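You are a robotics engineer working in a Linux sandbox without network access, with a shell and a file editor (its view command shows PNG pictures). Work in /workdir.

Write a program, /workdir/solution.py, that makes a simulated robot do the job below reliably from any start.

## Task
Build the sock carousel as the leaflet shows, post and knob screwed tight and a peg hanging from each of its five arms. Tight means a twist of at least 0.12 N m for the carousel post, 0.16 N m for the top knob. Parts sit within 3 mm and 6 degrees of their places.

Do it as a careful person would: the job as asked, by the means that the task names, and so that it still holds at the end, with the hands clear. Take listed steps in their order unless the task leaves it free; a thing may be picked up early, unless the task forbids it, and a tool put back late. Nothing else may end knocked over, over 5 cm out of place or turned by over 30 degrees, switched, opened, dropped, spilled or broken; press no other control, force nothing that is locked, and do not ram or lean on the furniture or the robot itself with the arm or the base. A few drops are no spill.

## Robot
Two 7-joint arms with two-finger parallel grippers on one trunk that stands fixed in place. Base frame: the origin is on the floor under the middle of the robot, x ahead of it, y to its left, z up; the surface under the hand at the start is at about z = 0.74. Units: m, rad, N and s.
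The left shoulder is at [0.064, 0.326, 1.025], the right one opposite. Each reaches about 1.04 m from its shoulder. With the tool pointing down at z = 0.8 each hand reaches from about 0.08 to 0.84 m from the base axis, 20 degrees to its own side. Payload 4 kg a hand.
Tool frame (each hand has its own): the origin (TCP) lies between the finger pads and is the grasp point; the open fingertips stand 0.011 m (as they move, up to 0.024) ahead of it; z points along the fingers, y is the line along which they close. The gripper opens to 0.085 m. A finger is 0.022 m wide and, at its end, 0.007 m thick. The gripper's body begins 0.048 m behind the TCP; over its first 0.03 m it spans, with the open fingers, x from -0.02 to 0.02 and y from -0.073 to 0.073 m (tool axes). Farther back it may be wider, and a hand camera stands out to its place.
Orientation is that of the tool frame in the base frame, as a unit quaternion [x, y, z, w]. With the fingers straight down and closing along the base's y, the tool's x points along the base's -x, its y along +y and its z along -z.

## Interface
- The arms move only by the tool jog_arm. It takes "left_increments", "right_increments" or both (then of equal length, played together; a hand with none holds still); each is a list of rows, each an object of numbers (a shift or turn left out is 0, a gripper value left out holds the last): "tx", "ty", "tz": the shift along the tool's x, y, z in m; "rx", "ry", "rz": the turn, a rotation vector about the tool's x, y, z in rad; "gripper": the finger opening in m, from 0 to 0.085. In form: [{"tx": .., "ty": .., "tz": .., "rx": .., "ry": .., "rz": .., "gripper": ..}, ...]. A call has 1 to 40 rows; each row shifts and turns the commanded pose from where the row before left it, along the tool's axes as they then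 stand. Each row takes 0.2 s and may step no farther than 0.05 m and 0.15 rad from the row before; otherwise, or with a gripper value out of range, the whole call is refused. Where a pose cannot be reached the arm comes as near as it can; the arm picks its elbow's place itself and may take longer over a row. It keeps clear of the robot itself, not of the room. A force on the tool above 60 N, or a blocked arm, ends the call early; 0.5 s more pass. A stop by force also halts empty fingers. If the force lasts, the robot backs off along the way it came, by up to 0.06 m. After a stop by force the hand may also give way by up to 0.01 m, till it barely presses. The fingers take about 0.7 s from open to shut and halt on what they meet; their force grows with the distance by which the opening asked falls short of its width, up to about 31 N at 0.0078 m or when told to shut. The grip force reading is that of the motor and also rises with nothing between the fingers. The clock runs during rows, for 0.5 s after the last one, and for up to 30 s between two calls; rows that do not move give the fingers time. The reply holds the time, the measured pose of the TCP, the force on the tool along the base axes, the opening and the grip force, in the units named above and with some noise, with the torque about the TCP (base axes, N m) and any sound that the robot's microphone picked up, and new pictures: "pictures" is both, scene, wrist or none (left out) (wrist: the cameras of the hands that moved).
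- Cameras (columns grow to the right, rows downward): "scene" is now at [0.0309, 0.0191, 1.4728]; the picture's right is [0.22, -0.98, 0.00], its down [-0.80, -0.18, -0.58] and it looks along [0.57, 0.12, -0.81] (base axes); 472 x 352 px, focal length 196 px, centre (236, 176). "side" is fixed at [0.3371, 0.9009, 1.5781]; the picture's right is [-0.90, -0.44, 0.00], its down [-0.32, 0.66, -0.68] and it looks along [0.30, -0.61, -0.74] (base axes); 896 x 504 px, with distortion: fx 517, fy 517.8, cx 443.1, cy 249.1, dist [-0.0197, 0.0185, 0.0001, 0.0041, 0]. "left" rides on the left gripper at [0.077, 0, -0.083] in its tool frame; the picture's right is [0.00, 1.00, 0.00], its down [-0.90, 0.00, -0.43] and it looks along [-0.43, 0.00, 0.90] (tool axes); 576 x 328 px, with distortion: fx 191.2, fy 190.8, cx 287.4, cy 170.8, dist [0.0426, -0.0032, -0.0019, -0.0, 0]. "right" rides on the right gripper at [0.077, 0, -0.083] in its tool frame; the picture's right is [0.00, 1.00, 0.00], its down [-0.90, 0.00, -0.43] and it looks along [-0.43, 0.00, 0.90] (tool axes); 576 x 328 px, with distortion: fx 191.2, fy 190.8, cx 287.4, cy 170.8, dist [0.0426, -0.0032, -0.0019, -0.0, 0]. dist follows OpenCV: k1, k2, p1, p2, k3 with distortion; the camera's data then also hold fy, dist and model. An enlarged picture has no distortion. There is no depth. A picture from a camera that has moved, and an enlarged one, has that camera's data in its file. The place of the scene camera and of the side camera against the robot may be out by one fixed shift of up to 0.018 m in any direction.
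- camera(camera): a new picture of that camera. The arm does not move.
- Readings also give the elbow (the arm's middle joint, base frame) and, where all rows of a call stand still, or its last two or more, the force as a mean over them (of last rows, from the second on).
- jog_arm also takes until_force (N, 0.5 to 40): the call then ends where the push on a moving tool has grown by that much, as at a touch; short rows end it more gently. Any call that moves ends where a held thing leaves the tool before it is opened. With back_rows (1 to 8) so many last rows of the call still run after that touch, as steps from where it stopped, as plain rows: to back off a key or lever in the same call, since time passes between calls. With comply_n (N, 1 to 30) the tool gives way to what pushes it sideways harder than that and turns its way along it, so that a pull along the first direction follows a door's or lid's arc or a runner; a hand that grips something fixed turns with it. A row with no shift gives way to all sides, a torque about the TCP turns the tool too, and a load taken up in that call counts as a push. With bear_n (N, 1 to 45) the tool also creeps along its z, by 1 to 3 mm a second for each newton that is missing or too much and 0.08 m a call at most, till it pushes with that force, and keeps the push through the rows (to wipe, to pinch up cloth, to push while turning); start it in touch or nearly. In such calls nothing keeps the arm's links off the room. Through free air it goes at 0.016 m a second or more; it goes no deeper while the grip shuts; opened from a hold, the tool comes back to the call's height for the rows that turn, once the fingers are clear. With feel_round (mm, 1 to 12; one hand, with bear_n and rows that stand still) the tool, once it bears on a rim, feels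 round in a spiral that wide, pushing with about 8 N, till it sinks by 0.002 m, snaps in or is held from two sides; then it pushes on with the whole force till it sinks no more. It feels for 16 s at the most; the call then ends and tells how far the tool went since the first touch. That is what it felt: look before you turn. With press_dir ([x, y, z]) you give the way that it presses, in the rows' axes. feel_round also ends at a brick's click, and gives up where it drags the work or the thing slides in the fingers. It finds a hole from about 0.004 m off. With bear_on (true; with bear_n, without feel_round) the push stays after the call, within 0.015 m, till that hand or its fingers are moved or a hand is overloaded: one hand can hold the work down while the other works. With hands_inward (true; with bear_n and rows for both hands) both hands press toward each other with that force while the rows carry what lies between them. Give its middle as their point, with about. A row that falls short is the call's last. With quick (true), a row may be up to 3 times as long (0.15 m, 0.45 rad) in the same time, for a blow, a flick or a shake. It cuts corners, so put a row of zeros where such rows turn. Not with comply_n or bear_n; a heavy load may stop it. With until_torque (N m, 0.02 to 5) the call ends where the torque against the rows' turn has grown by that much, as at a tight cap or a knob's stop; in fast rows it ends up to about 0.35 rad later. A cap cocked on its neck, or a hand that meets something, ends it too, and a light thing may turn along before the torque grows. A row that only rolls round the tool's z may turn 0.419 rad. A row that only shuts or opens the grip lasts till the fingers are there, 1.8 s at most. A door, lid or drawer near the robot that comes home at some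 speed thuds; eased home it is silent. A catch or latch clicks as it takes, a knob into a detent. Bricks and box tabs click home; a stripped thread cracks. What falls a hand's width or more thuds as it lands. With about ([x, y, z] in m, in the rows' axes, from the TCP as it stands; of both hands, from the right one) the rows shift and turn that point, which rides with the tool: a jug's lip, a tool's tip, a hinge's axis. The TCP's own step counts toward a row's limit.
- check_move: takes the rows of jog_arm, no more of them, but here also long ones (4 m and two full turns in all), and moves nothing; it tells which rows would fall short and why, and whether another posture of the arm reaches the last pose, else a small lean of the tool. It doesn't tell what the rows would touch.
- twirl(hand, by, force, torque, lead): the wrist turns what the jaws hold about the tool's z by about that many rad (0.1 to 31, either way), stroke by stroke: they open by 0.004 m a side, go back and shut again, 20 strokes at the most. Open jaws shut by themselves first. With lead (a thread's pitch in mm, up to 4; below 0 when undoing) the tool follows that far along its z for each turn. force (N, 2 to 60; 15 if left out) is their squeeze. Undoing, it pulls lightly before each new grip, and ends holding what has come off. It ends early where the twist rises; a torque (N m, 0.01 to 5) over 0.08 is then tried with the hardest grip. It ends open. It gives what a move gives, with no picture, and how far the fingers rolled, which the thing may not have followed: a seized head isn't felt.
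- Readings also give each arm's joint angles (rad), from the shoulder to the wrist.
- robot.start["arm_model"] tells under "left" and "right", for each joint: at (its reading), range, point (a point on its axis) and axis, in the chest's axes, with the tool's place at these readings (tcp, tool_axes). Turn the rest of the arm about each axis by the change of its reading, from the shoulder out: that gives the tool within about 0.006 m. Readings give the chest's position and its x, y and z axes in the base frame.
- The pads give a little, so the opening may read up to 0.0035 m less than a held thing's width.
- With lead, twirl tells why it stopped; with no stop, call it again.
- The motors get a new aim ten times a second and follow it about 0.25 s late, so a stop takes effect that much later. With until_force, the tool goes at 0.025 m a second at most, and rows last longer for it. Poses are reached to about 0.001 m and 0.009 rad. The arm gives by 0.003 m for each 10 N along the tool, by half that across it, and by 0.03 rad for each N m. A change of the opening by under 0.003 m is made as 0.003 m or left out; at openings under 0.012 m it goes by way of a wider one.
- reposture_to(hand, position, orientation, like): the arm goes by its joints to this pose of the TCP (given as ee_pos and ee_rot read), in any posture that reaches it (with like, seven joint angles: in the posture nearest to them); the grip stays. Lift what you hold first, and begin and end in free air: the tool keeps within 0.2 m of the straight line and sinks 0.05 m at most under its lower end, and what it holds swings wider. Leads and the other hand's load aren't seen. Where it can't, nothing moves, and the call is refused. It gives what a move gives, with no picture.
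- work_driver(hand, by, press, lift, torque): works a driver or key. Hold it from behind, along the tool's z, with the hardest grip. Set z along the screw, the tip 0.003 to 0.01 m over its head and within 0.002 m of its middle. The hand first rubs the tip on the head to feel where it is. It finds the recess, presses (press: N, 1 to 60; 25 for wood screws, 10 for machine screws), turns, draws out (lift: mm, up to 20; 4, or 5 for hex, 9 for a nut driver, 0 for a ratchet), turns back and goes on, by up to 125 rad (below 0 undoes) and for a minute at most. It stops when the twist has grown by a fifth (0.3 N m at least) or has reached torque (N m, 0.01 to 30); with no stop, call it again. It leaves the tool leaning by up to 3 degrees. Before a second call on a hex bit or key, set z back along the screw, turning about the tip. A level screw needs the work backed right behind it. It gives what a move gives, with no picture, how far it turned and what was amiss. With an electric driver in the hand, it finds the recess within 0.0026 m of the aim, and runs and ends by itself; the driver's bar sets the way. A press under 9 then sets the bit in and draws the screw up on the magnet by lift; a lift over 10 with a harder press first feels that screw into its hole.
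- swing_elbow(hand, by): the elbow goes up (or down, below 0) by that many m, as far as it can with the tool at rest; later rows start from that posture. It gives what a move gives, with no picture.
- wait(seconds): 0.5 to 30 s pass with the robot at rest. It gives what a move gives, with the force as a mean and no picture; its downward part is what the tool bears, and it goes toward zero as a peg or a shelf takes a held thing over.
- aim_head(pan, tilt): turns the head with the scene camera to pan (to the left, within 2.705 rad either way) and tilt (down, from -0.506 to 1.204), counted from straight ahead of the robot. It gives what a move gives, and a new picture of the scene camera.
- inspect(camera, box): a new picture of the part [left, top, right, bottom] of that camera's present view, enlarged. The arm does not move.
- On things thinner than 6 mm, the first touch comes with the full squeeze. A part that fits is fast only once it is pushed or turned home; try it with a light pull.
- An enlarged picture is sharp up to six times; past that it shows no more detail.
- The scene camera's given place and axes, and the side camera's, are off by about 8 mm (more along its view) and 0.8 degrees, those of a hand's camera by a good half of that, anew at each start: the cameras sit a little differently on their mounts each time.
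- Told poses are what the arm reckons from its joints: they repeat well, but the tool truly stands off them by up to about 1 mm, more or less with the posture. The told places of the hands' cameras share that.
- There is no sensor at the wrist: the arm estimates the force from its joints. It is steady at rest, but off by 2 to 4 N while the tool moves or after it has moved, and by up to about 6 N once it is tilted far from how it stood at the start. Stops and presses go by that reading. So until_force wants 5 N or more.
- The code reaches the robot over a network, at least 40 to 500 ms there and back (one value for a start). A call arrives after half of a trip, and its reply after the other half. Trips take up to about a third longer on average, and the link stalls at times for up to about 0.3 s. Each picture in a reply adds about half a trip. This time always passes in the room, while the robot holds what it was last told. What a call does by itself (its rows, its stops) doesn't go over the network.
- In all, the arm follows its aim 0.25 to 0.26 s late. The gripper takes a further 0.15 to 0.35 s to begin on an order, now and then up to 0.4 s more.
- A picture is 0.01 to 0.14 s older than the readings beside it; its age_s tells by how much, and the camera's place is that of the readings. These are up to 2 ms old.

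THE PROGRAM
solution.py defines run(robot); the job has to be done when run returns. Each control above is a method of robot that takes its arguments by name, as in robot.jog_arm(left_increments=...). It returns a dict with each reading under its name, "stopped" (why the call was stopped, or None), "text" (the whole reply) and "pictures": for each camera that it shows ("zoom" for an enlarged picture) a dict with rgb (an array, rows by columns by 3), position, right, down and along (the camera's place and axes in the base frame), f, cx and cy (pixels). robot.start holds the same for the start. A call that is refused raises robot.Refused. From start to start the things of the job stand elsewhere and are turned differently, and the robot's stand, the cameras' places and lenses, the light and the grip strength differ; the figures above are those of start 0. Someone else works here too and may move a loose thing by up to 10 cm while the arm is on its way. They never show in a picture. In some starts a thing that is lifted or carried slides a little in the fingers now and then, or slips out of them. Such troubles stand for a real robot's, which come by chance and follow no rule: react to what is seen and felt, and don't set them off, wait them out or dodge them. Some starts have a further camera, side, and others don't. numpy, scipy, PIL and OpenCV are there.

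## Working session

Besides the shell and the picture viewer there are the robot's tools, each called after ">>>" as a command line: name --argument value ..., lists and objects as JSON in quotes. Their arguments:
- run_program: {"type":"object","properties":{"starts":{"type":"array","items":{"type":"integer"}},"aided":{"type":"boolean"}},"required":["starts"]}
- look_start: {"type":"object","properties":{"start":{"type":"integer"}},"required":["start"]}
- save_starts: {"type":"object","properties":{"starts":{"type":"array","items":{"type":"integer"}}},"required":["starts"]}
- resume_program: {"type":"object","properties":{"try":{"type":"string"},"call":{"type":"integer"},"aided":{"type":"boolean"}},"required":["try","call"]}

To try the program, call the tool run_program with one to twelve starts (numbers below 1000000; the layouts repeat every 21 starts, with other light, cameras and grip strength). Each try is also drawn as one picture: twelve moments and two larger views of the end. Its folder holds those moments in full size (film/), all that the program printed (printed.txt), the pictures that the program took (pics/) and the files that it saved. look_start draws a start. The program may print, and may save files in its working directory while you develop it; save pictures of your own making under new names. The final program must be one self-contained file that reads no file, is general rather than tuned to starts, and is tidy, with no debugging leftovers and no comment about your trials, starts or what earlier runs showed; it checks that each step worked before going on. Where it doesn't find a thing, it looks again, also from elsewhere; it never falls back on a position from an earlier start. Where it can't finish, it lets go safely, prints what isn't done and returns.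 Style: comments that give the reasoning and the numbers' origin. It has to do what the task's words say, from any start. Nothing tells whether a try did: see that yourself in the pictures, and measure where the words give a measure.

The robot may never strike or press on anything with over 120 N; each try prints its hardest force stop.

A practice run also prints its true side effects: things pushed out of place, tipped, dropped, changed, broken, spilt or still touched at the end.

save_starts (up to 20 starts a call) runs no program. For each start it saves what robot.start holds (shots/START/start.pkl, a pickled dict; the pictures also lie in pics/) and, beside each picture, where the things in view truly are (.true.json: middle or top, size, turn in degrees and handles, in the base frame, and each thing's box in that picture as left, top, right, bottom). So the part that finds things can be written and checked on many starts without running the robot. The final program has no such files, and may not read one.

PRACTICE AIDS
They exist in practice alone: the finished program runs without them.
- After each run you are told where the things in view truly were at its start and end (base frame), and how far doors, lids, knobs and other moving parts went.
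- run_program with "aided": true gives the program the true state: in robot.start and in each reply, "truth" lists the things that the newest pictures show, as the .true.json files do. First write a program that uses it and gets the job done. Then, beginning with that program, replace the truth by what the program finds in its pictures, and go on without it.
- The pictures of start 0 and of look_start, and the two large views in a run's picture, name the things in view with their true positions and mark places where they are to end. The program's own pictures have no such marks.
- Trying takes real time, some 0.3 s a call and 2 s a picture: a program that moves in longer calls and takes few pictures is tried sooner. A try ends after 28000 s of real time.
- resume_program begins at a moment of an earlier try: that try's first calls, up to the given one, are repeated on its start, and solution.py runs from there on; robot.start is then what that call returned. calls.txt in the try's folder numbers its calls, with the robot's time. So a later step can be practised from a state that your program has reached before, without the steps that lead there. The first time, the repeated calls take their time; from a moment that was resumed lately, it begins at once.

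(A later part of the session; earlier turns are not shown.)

View /workdir/v/a.png

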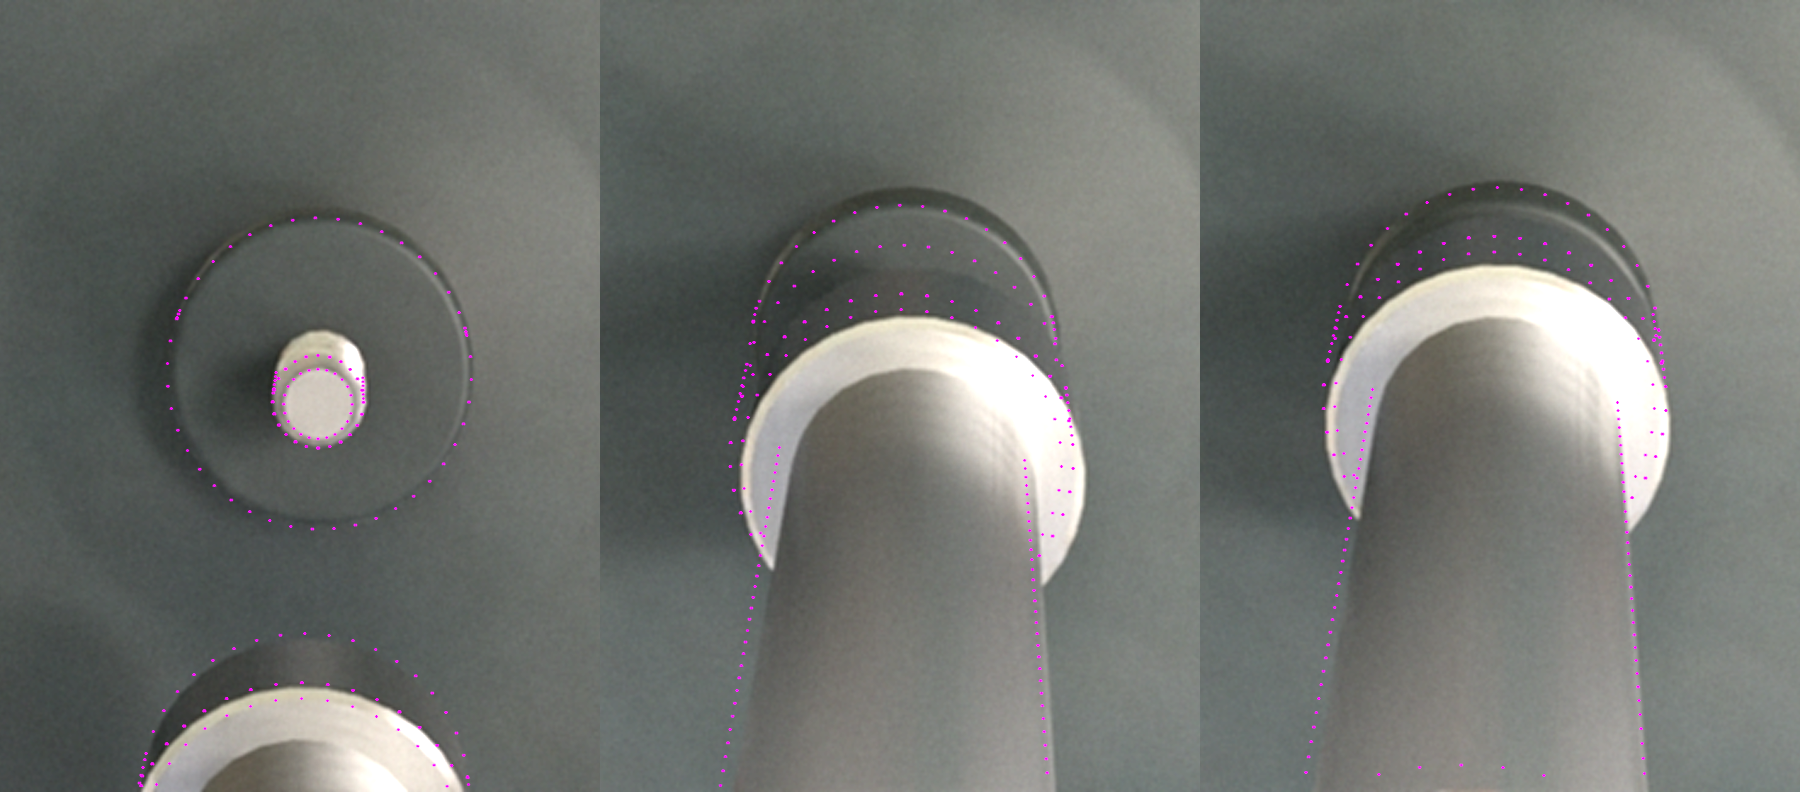

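```bash
cd /workdir && ls && wc -l src/*.py && cat mk.py && cat devhook.py && cat ex/r7.py
```

```text
brief.sh
dev.py
devhook.py
ex
mk.py
pics
runs
shots
show.py
solution.py
src
start0
tools.py
v
   13 src/00_head.py
  204 src/10_geometry.py
  167 src/20_parts.py
  398 src/30_vision.py
  159 src/40_world.py
  182 src/50_arms.py
  267 src/60_planning.py
  115 src/70_looking.py
  132 src/80_handling.py
   74 src/90_job.py
 1711 total
import sys,glob,base64
src=''.join(open(f).read() for f in sorted(glob.glob('/workdir/src/*.py')))
if len(sys.argv)>1:
    src+=open('/workdir/devhook.py').read()
    for f in sys.argv[1:]:
        if f.endswith('.pkl'): src+='RESUME = %r\n'%base64.b64encode(open(f,'rb').read())
        elif f!='-': src+=open(f).read()
open('/workdir/solution.py','w').write(src)
compile(src,'s','exec')

# ======== development hooks
import sys, pickle, time, traceback, base64
np.set_printoptions(precision=2, suppress=True, linewidth=200)
LOG = open("log.txt", "w")
CLOCK = [0.0, 0]
def log(*a):
    print("[%6.1f #%d]" % tuple(CLOCK), *a, file=LOG, flush=True)
def _P(p): return (p.p, p.R)
KINDS = {k.name: k for k in list(globals().values()) if isinstance(k, Kind) and k is not HEM}
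def dump_things(ts): return [(t.kind.name, _P(t.pose), t.rest, t.score) for t in ts]
def load_things(ds): return [Thing(KINDS[n], Pose(*p), r, s) for n, p, r, s in ds]
JOB = []; TRUTH = []; LAST = {}
def snapshot():
    j = JOB[0]; w = j.world
    return dict(stand=dump_things(w.stand), loose=dump_things(w.loose), built=dump_things(w.built), tumbled=[k.name for k in w.tumbled], extra={k: v for k, v in vars(j).items() if isinstance(v, (bool, int, float, str, set))},
                hands={h.name: dict(lens=_P(h.lens), mount=_P(h.mount), width=h.load_width, load=dump_things([h.load] if h.load else [])) for h in j.hands})
_read = Hand.read
def read(self, reply):
    CLOCK[0] = reply["time_s"]; self.reply = reply
    return _read(self, reply)
Hand.read = read
_init = Explorer.__init__
class Counting:
    def __init__(s, r): LAST.update(r.start); s._r = r; s.start = r.start; s.Refused = r.Refused
    def __getattr__(s, n):
        f = getattr(s._r, n)
        def g(**k):
            try: rep = f(**k)
            except s.Refused as x:
                CLOCK[1] += 1; log("REFUSED", n, {a: np.round(b, 3).tolist() if a in ("position", "like") else b for a, b in k.items() if a in ("hand", "position", "like")}, x); raise
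            CLOCK[1] += 1; CLOCK[0] = rep.get("time_s", CLOCK[0])
            LAST.update(rep)
            if "truth" in rep: TRUTH[:] = rep["truth"]
            h = k.get("hand") or k.get("camera") or ("left" if "left_increments" in k else "right")
            if n != "inspect" and h in ("left", "right"):
                o = {a: b for a, b in k.items() if not a.endswith("increments") and a not in ("hand", "orientation", "like", "position")}
                e = "" if n != "reposture_to" else (np.array(rep[h + "_ee_pos"]) - k["position"]) * 1e3
                extra = [l for l in rep["text"].split("\n") if not l.startswith(("left_", "right_", "time_s", "chest", "head pan", "left joints", "right joints"))]
                log("  ", n[:4], h[0], o, rep[h + "_ee_pos"], e, "F", rep[h + "_wrist_force"], "Tz", rep[h + "_wrist_torque"][2], "w", rep[h + "_width"], " | ".join(extra).replace("the force on the tool changed by as much as was asked; the commanded pose now lies on the row's line, as far along as the tool got", "TOUCH")[:500])
            return rep
        return g
RESUME = None
def init(self, robot):
    r = Counting(robot)
    if RESUME:
        d = pickle.loads(base64.b64decode(RESUME)); CLOCK[1] = d["call"]
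        for p in d["pictures"].values(): p["rgb"] = np.zeros((328, 576, 3))
        r.start = {**d["readings"], **robot.start, "arm_model": d["arm_model"], "pictures": d["pictures"], "chest position": d["readings"]["chest position"], "chest axes": d["readings"]["chest axes"]}
    _init(self, r); JOB[:] = [self]
    if RESUME:
        st = d["state"]; w = self.world
        w.stand, w.loose, w.built = [load_things(st[k]) for k in ("stand", "loose", "built")]; w.tumbled = {KINDS[n] for n in st["tumbled"]}
        for h in self.hands:
            x = st["hands"][h.name]; h.lens, h.mount = Pose(*x["lens"]), Pose(*x["mount"]); h.load = (load_things(x["load"]) or [None])[0]; h.load_width = x.get("width", 0)
        for k, v in st.get("extra", {}).items(): setattr(self, k, v)
def checkpoint(tag=""):
    j = JOB[0]; s = j.robot.start
    log("CHECKPOINT", tag)
    pickle.dump(dict(call=CLOCK[1], state=snapshot(), arm_model=s["arm_model"], readings={k: v for k, v in LAST.items() if k not in ("pictures", "truth", "arm_model")},
                     pictures={n: {k: (np.asarray(v).tolist()) for k, v in s["pictures"][n].items() if k != "rgb"} for n in ("left", "right")}), open("c%04d.pkl" % CLOCK[1], "wb"))
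Explorer.__init__ = init
_view = View.__init__
def view_init(self, picture, hand):
    _view(self, picture, hand); self.n = CLOCK[1]
    pic = {k: v for k, v in picture.items() if k != "rgb"}
    pickle.dump(dict(pic=pic, png=cv2.imencode(".png", picture["rgb"])[1], hand=hand.name, pose=_P(hand.pose), opening=hand.opening,
                     state=snapshot(), truth=list(TRUTH)), open("v%04d.pkl" % CLOCK[1], "wb"))
View.__init__ = view_init
_search = search
def search(view, shape, pose, spread, *a, **k):
    r = _search(view, shape, pose, spread, *a, **k)
    if sys._getframe(1).f_code.co_name == "measure": return r
    name = next((n for n, kk in KINDS.items() if kk.shape is shape), "?")
    log("search", "v%d" % view.n, name, "moved", (r.pose(shape.middle) - pose(shape.middle)) * 1e3, np.degrees(Rotation.from_matrix(r.pose.R @ pose.R.T).as_rotvec()), "support %.2f/%d" % (r.support, r.count))
    return r
_fit_lens = fit_lens
def fit_lens(mount, sightings, guess):
    r = _fit_lens(mount, sightings, guess); d = mount.inv() @ r[0]
    if len(sightings) > 6: log("lens", (r[0].p - mount.p) * 1e3, Rotation.from_matrix(d.R).as_rotvec() * 1e3, "point", r[1] * 1e3, "miss", r[2] * 1e3)
    return r
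_fit = fit
def fit(views, shape, pose, spread, *a, **k):
    r = _fit(views, shape, pose, spread, *a, **k)
    if sys._getframe(1).f_code.co_name not in ("search", "find_leaflet"):
        name = next((n for n, kk in KINDS.items() if kk.shape is shape), "?")
        log("fit   ", "v%d" % views[0].n, name, "moved", (r.pose(shape.middle) - pose(shape.middle)) * 1e3, np.degrees(Rotation.from_matrix(r.pose.R @ pose.R.T).as_rotvec()), "support %.2f/%d" % (r.support, r.count))
    return r
def describe(m):
    a, b = m.thing.pose @ m.grasp, m.seat.pose @ m.grasp
    return "%s %s(%s %.2f) at %s grasp %s tilt %.0f/%.0f open %.0f way %d -> %s %s cost %.2f" % (m.hand.name, m.thing.kind.name, m.thing.rest, m.thing.score, m.thing.middle * 1e3, m.grasp.p * 1e3,
        np.degrees(np.arccos(-a.R[2, 2])), np.degrees(np.arccos(min(1, -b.R[2, 2]))), m.opening * 1e3, len(m.way_out), m.seat.rest or "seat", m.seat.pose.p * 1e3, m.cost)
_pick = Handler.pick
def pick(self, move):
    log("PICK", describe(move)); return _pick(self, move)
Handler.pick = pick
_tinit = Trouble.__init__
def tinit(self, *a):
    log("TROUBLE", *a); _tinit(self, *a)
Trouble.__init__ = tinit
def tr(*names):
    log("truth", [(t["name"], t["centre"], t["yaw"], t["tilt"]) for t in TRUTH if any(n in t["name"] for n in names)])
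_mount = Builder.mount
def mount(self, kind):
    log("MOUNT", kind.name); _mount(self, kind); tr("carousel", "peg", "knob", "disc") if 0 else None
    log("truth high", [(t["name"].split()[-1], t["centre"], t["yaw"], t["tilt"]) for t in TRUTH if t["centre"][2] > 0.8]); checkpoint("mounted " + kind.name)
Builder.mount = mount
_lower = Handler.lower
def lower(self, hand, seat, offset=0 * UP):
    r = _lower(self, hand, seat, offset); log("LOWER", offset * 1e3, "above %.1f of %.1f" % (r * 1e3, seat.depth * 1e3), "nose", (seat.pose.inv()(hand.held.pose(hand.load.kind.nose)) - hand.load.kind.nose) * 1e3); return r
Handler.lower = lower
_insert = Handler.insert
def insert(self, hand, seat):
    checkpoint("holding " + hand.load.kind.name); return _insert(self, hand, seat)
Handler.insert = insert
def run(robot):
    e=Builder(robot)
    try:
        w=e.world
        if not RESUME: e.get_bearings()
        for kind in ORDER[len(w.built)-1:]: e.mount(kind)
    except Exception as x: log(traceback.format_exc()); print(x)
    pickle.dump(snapshot(),open('end.pkl','wb'))
```

```bash
cd /workdir && cat src/00_head.py src/10_geometry.py src/20_parts.py
```

```text
"""Builds the sock carousel."""

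import functools
import itertools
from collections import namedtuple

import cv2
import numpy as np
from scipy import ndimage
from scipy.optimize import least_squares
from scipy.spatial import KDTree
from scipy.spatial.transform import Rotation

# ---------------------------------------------------------------- frames and solids

MM = 0.001
UP = np.array([0.0, 0.0, 1.0])


def turn(rotvec):
    return Rotation.from_rotvec(rotvec).as_matrix()


def about_x(angle):
    return turn([angle, 0, 0])


def about_y(angle):
    return turn([0, angle, 0])


def about_z(angle):
    return turn([0, 0, angle])


def unit(v):
    v = np.asarray(v, float)
    return v / np.maximum(np.linalg.norm(v, axis=-1, keepdims=True), 1e-12)


def wrap(angle, period=2 * np.pi):
    return (angle + period / 2) % period - period / 2


def heading(v):
    return np.arctan2(v[1], v[0])


def angle_between(a, b):
    return np.arccos(np.clip(unit(a) @ unit(b), -1, 1))


def least_turn(a, b):
    """The smallest rotation that takes direction a to direction b."""
    return turn(unit(np.cross(a, b)) * angle_between(a, b))


class Pose:
    """A rigid frame. a @ b chains two frames; a(points) maps points out of frame a."""

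    def __init__(self, p=(0, 0, 0), R=np.eye(3)):
        self.p, self.R = np.array(p, float), np.array(R, float)

    def __matmul__(self, other):
        return Pose(self(other.p), self.R @ other.R)

    def __call__(self, points):
        return np.asarray(points) @ self.R.T + self.p

    def inv(self):
        return Pose(-self.R.T @ self.p, self.R.T)

    def shifted(self, by):
        return Pose(self.p + by, self.R)

    def turned(self, R, pivot):
        return Pose(R @ (self.p - pivot) + pivot, R @ self.R)

    def gap(self, other):
        """Distance and angle to another frame."""
        return np.linalg.norm(self.p - other.p), Rotation.from_matrix(self.R.T @ other.R).magnitude()

    def toward(self, other, share):
        rotvec = Rotation.from_matrix(self.R.T @ other.R).as_rotvec()
        return Pose(self.p + share * (other.p - self.p), self.R @ turn(share * rotvec))


def line_marks(a, b, spacing=2 * MM):
    """Points along a straight edge, each with the edge's direction."""
    a, b = np.asarray(a, float), np.asarray(b, float)
    n = max(2, int(np.linalg.norm(b - a) / spacing))
    return a + np.outer((np.arange(n) + 0.5) / n, b - a), np.tile(unit(b - a), (n, 1))


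def circle_marks(centre, radius, n=None):
    n = n or int(np.clip(2 * np.pi * radius / (2 * MM), 24, 90))
    a = np.arange(n) * 2 * np.pi / n
    out = np.column_stack([np.cos(a), np.sin(a), 0 * a])
    return centre + radius * out, np.cross(UP, out)


class Round:
    """A cylinder or cone about an upright axis through (x, 0), bored or not. Sizes in mm.

    A blunt one meets its neighbours at so flat an angle that it shows no edges; a fillet rounds its top edge.
    """

    def __init__(self, z0, z1, r0, r1=None, x=0.0, bore=0.0, blunt=False, fillet=0.0):
        self.z0, self.z1, self.r0, self.bore, self.fillet = z0 * MM, z1 * MM, r0 * MM, bore * MM, fillet * MM
        self.r1 = self.r0 if r1 is None else r1 * MM
        self.foot = np.array([x * MM, 0, 0])
        self.rims = [(self.foot + self.z0 * UP, self.r0), (self.foot + self.z1 * UP, self.r1)]
        self.hull = np.vstack([circle_marks(*rim)[0] for rim in self.rims])
        self.blunt = blunt

    def distance(self, P):
        r, z = np.hypot(P[..., 0] - self.foot[0], P[..., 1]), P[..., 2]
        radial = np.maximum(r - np.interp(z, [self.z0, self.z1], [self.r0, self.r1]),
                            self.bore - r if self.bore else -1.0)
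        rounding = self.fillet * (z > (self.z0 + self.z1) / 2)
        radial, axial = radial + rounding, np.maximum(self.z0 - z, z - self.z1) + rounding
        return (np.hypot(np.maximum(radial, 0), np.maximum(axial, 0)) + np.minimum(np.maximum(radial, axial), 0)
                - rounding)

    def edges(self):
        """Points, directions and two ways out of the solid, for each fixed edge."""
        for centre, radius in self.rims[:0 if self.blunt else 1 if self.fillet else 2]:
            P, T = circle_marks(centre, radius)
            yield P, T, np.cross(T, UP), np.cross(T, UP)
            if self.bore:
                P, T = circle_marks(centre, self.bore)
                yield P, T, np.cross(UP, T), np.cross(UP, T)

    def outline(self, eye):
        """The lines along which the mantle and the fillet turn away from the eye."""
        if self.fillet:
            P, T = circle_marks(self.foot + (self.z1 - self.fillet) * UP, self.r1 - self.fillet)
            normal = unit(np.cross(T, eye - P))
            normal *= np.sign(normal[:, 2:])
            outer = (normal * np.cross(T, UP)).sum(axis=1) > 0
            yield (P + self.fillet * normal)[outer], T[outer]
        v = eye - self.foot
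        radius = self.r0 + (self.r1 - self.r0) * (v[2] - self.z0) / (self.z1 - self.z0)
        if self.blunt or abs(radius) >= np.hypot(v[0], v[1]):
            return
        half = np.arccos(radius / np.hypot(v[0], v[1]))
        for a in (heading(v) - half, heading(v) + half):
            out = np.array([np.cos(a), np.sin(a), 0])
            bottom, top = [centre + r * out for centre, r in self.rims]
            yield line_marks(bottom, top - self.fillet * UP)

    def skin(self, spacing):
        corners = np.array([[self.bore, self.z0], [self.r0, self.z0], [self.r1, self.z1], [self.bore, self.z1]])
        rings = np.unique(np.vstack([np.linspace(a, b, int(np.linalg.norm(b - a) / spacing) + 2)
                                     for a, b in zip(corners, corners[1:])]), axis=0)
        return np.vstack([circle_marks(self.foot + z * UP, r, int(2 * np.pi * r / spacing) + 6)[0] for r, z in rings])


class Block:
    """A box between two corners, in mm."""

    def __init__(self, x, y, z):
        self.lo, self.hi = np.sort(np.array([x, y, z], float) * MM, axis=1).T
        self.hull = np.array(list(itertools.product(*zip(self.lo, self.hi))))

    def distance(self, P):
        d = np.maximum(self.lo - P, P - self.hi)
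        return np.linalg.norm(np.maximum(d, 0), axis=-1) + np.minimum(d.max(axis=-1), 0)

    def edges(self):
        for a, b in itertools.combinations(self.hull, 2):
            if np.count_nonzero(a != b) == 1:
                P, T = line_marks(a, b)
                ways = np.diag(np.sign(a - (self.lo + self.hi) / 2))[a == b]
                yield P, T, np.tile(ways[0], (len(P), 1)), np.tile(ways[1], (len(P), 1))

    def outline(self, eye):
        return ()

    def skin(self, spacing):
        axes = [np.linspace(a, b, max(2, int(np.ceil((b - a) / spacing)) + 1)) for a, b in zip(self.lo, self.hi)]
        P = np.array(list(itertools.product(*axes)))
        return P[self.distance(P) > -1e-6]


class Shape:
    """A union of solids.

    marks are further edges in its surface; holes are the dark openings in its flat faces, each an
    outline and the way it faces; grain is the spacing of the points that stand for it as an obstacle.
    """

    def __init__(self, solids, marks=(), holes=(), grain=5 * MM):
        self.solids, self.holes = solids, holes
        P, T, one, other = map(np.vstack, zip(*[e for s in solids for e in s.edges()]))
        # An edge that is buried in another solid, or flush with it, does not show.
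        shows = np.minimum(self.distance(P + 0.3 * MM * one), self.distance(P + 0.3 * MM * other)) > 0.1 * MM
        self.marks = [(P[shows], T[shows])] + list(marks)
        self.hull = np.vstack([s.hull for s in solids])
        self.middle = (self.hull.min(axis=0) + self.hull.max(axis=0)) / 2
        self.radius = np.linalg.norm(self.hull - self.middle, axis=1).max()
        skin = np.vstack([s.skin(grain) for s in solids])
        self.skin = skin[self.distance(skin) > -0.1 * MM]

    def distance(self, P):
        return np.min([s.distance(P) for s in self.solids], axis=0)

    def hides(self, P, eye, margin, reach=0.2):
        """Which points have the shape between themselves and the eye (traced in growing steps)."""
        steps = np.geomspace(0.7 * MM, reach, 36)
        return self.distance(P[:, None] + steps[:, None] * unit(eye - P)[:, None]).min(axis=1) < margin

    def contours(self, eye):
        """Edge points and directions that an eye in the shape's frame can see."""
        P, T = map(np.vstack, zip(*self.marks, *[line for s in self.solids for line in s.outline(eye)]))
        seen = ~self.hides(P, eye, -0.12 * MM, 2 * self.radius)
        return P[seen], T[seen]

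# ---------------------------------------------------------------- the things
# Sizes are in mm, measured on enlarged pictures and between the jaws. Every part has its z upward
# as it sits in the finished carousel, and its origin in the face that it sits on.

TABLE = 0.74
FIFTH = 2 * np.pi / 5
SOCKET_RADIUS, EYE_RADIUS = 18 * MM, 98 * MM  # hub axis to tenon, and tenon to the middle of the eye

Rest = namedtuple("Rest", "name pose period")
Pinch = namedtuple("Pinch", "point across width cost")


class Kind:
    """A sort of thing: its shape, its colour, the ways it can lie, and where it can be pinched."""

    def __init__(self, name, shape, colour, rests, pinches=()):
        self.name, self.shape, self.colour, self.pinches = name, shape, colour, pinches
        self.nose = shape.hull[:, 2].min() * UP  # the end that goes in first
        self.rests = {}
        for rest, R, period, lift in rests:
            # Put its middle over the origin and its lowest point on whatever it lies on.
            p = -R @ shape.middle
            p[2] = lift * MM - (shape.hull @ R[2]).min()
            self.rests[rest] = Rest(rest, Pose(p, R), period)
        self.stops = [name for name in self.rests if name in ("upright", "lying")]  # how it may be laid down

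    def headings(self, rest):
        """The headings to try in a search: steps that move its ends by about 7 mm."""
        return np.arange(0, self.rests[rest].period + 1e-6, min(7 * MM / self.shape.radius, 0.2))


def rest(name, R=np.eye(3), period=360, lift=0):
    """period: the turn in degrees after which it looks the same again (0 if round)."""
    return name, R, np.radians(period), lift


def pinches_round(z, width, cost=0.0, step=15):
    """A round thing can be pinched across any diameter."""
    return [Pinch(z * MM * UP, about_z(a)[:, 1], width * MM, cost) for a in np.radians(np.arange(0, 360, step))]


def pinches_across(point, axis, width, cost=0.0):
    return [Pinch(np.array(point) * MM, sign * np.eye(3)[axis], width * MM, cost) for sign in (1, -1)]


def ring(z, radius, x=0.0):
    return circle_marks(np.array([x, 0, z]) * MM, radius * MM)


def polygon_marks(corners):
    return [line_marks(a, b) for a, b in zip(corners, np.roll(corners, 1, axis=0))]


def tipped(degrees):
    return about_y(np.radians(degrees))


OVER = about_x(np.pi)
SOCKETS = [np.array([[10.7, -4.2, 25], [25.3, -4.2, 25], [25.3, 4.2, 25], [10.7, 4.2, 25]]) * MM
           @ about_z(k * FIFTH).T for k in range(5)]
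PEG_TAPER = [np.array([[-6.1, y, -40.5], [-3, y, -56], [3, y, -56], [6.1, y, -40.5]]) * MM for y in (-4, 4)]

FOOT = Kind("foot", Shape(
    [Round(0, 9.6, 79.7), Round(9.6, 22, 79.7, 28, blunt=True), Round(22, 28.5, 14),
     Round(28.5, 41, 4), Round(41, 42, 4, 3)], grain=8 * MM),
    "dark", [rest("upright", period=0)], pinches_round(35, 8))

POST = Kind("post", Shape(
    [Round(0, 15, 14), Round(15, 16, 14, 13), Round(16, 111, 10), Round(111, 125, 15), Round(125, 172, 4.5), Round(172, 184, 3.8)]),
    "metal", [rest("upright", period=0), rest("lying", tipped(89.5))],
    # Its weight is centred 75 mm up the shaft; the collar is for turning it.
    [p for z in (75, 62, 88, 48) for p in pinches_round(z, 20, abs(z - 75) / 30, 180)] + pinches_round(120, 30, 3))
HIGHLIGHT = Round(2, 170, 2)  # the bright streak along the post

HUB = Kind("hub", Shape(
    [Round(0, 24.3, 29), Round(24.3, 25, 29, 28.3)],
    marks=[ring(25, 5.5), ring(0, 5.5)] + [m for corners in SOCKETS for m in polygon_marks(corners)],
    holes=[(corners, UP) for corners in SOCKETS] + [(ring(25, 5)[0], UP), (ring(0, 5)[0], -UP)]),
    "teal", [rest("upright", period=72), rest("lying", tipped(90)), rest("upside down", OVER, 0)],
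    pinches_round(16, 58))

ARM = Kind("arm", Shape(
    [Block((-7, 87), (-6, 6), (0, 12)), Round(0, 12, 13, x=98, bore=9), Block((-7, 7), (-3.75, 3.75), (-18, 0))]),
    "white", [rest("upright", tipped(9.8)), rest("on rails", lift=4),
              rest("on its left", tipped(-3.8) @ about_x(-np.pi / 2)),
              rest("on its right", tipped(-3.8) @ about_x(np.pi / 2)), rest("upside down", OVER)],
    [p for x in (15, 24, 34, 48) for axis in (1, 2) for p in pinches_across((x, 0, 7), axis, 12, (x - 15) / 50)])

DISC = Kind("disc", Shape(
    [Round(0, 9.3, 26.7), Round(9.3, 10, 26.7, 26)], marks=[ring(10, 6)], holes=[(ring(10, 5.5)[0], UP)]),
    "teal", [rest("upright", period=0)], pinches_round(7, 53.4))

KNOB = Kind("knob", Shape(
    [Round(0, 24, 15.8, fillet=4)], marks=[ring(0, 4.7)], holes=[(ring(0, 4.5)[0], -UP)]),
    "orange", [rest("upright", period=0), rest("lying", tipped(90)), rest("upside down", OVER, 0)],
    pinches_round(16, 32))

PEG = Kind("peg", Shape(
    [Round(0, 12.5, 12.8), Block((-6.1, 6.1), (-4, 4), (-40.5, 0)), Block((-3, 3), (-4, 4), (-56, -40.5))],
    marks=[m for corners in PEG_TAPER for m in polygon_marks(corners)[1:]]),
    "orange", [rest("lying", tipped(80) @ about_z(np.pi / 2)), rest("on edge", tipped(80)),
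               rest("upside down", OVER, 0), rest("in the rack", period=0, lift=6)],
    pinches_round(7, 25.6, step=30))

PEG_HEAD = Kind("peg's head", Shape(PEG.shape.solids[:1]), "orange", [])

RACK_HOLES = [np.array([42 * k, 0, 62]) * MM for k in range(-2, 3)]
RACK = Kind("rack", Shape(
    [Block((-112, 112), (-20, 20), (54, 62))] + [Block((s * 100, s * 110), (-35, 35), (0, 54)) for s in (1, -1)],
    holes=[(circle_marks(centre, 8 * MM)[0], UP) for centre in RACK_HOLES], grain=6 * MM),
    "wood", [rest("upright", period=180)])

HOLDER = Kind("holder", Shape([Block((-35, 35), (-35, 35), (0, 25))], marks=[ring(25, 14.5)],
                              holes=[(ring(25, 12)[0], UP)], grain=6 * MM), "wood", [rest("upright", period=90)])

RAILS = Kind("rails", Shape(
    [Block((-100, 100), (s * 17.5, s * 27.5), (0, 22)) for s in (1, -1)]
    + [Block((s * 83, s * 97), (-17.5, 17.5), (0, 8)) for s in (1, -1)], grain=6 * MM),
    "wood", [rest("upright", period=180)])

LEAFLET, HEM = [Kind("leaflet", Shape([Block((0, 2), (-210, 210), (0, height))], grain=10 * MM), None,
                     [rest("upright", tipped(29.5))]) for height in (340, 60)]


class Thing:
    """One thing on the table or in the carousel, as last seen."""

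    def __init__(self, kind, pose, rest=None, score=0.0):
        self.kind, self.shape, self.pose, self.rest, self.score = kind, kind.shape, pose, rest, score

    @classmethod
    def lying(cls, kind, rest, spot, yaw):
        return cls(kind, Pose([spot[0], spot[1], TABLE], about_z(yaw)) @ kind.rests[rest].pose, rest)

    @property
    def middle(self):
        return self.pose(self.shape.middle)

    @property
    def skin(self):
        return self.pose(self.shape.skin)

    def distance(self, points):
        return self.shape.distance(self.pose.inv()(points))


def fingertip(opening):
    """How far the fingertips stand ahead of the TCP: 11 mm when open, more as the 57 mm links swing in."""
    sine = 0.6575 - (0.085 - opening) / 2 / 0.05715
    return 0.011 + 0.0531 * (np.sqrt(1 - sine ** 2) - 0.7534)


@functools.cache
def gripper_shapes(opening_mm):
    """The gripper in its tool frame: the part that its own camera sees, and the whole of it."""
    tip, y = fingertip(opening_mm * MM) / MM, opening_mm / 2
    front = [Block((-20, 20), (-73, 73), (-85, -62)), Block((-20, 20), (-30, 30), (-62, -48))]
    for s in (1, -1):
        front += [Block((-11, 11), (s * y, s * (y + 7.5)), (tip - 7, tip)),
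                  Block((-11, 11), (s * y, s * (y + 14)), (tip - 39, tip - 6)),
                  Block((-16, 16), (s * y, s * min(y + 38, 76)), (tip - 55, tip - 39)),
                  Block((-20, 20), (s * y, s * min(y + 58, 76)), (-62, tip - 50))]
    back = [Round(-360, -85, 46), Block((-56, 0), (-15, 15), (-120, -82)),
            Block((0, 100), (-25, 25), (-128, -81)), Block((0, 87), (-46, 46), (-205, -135))]
    return Shape(front, grain=0.1), Shape(front + back, grain=0.1)
```

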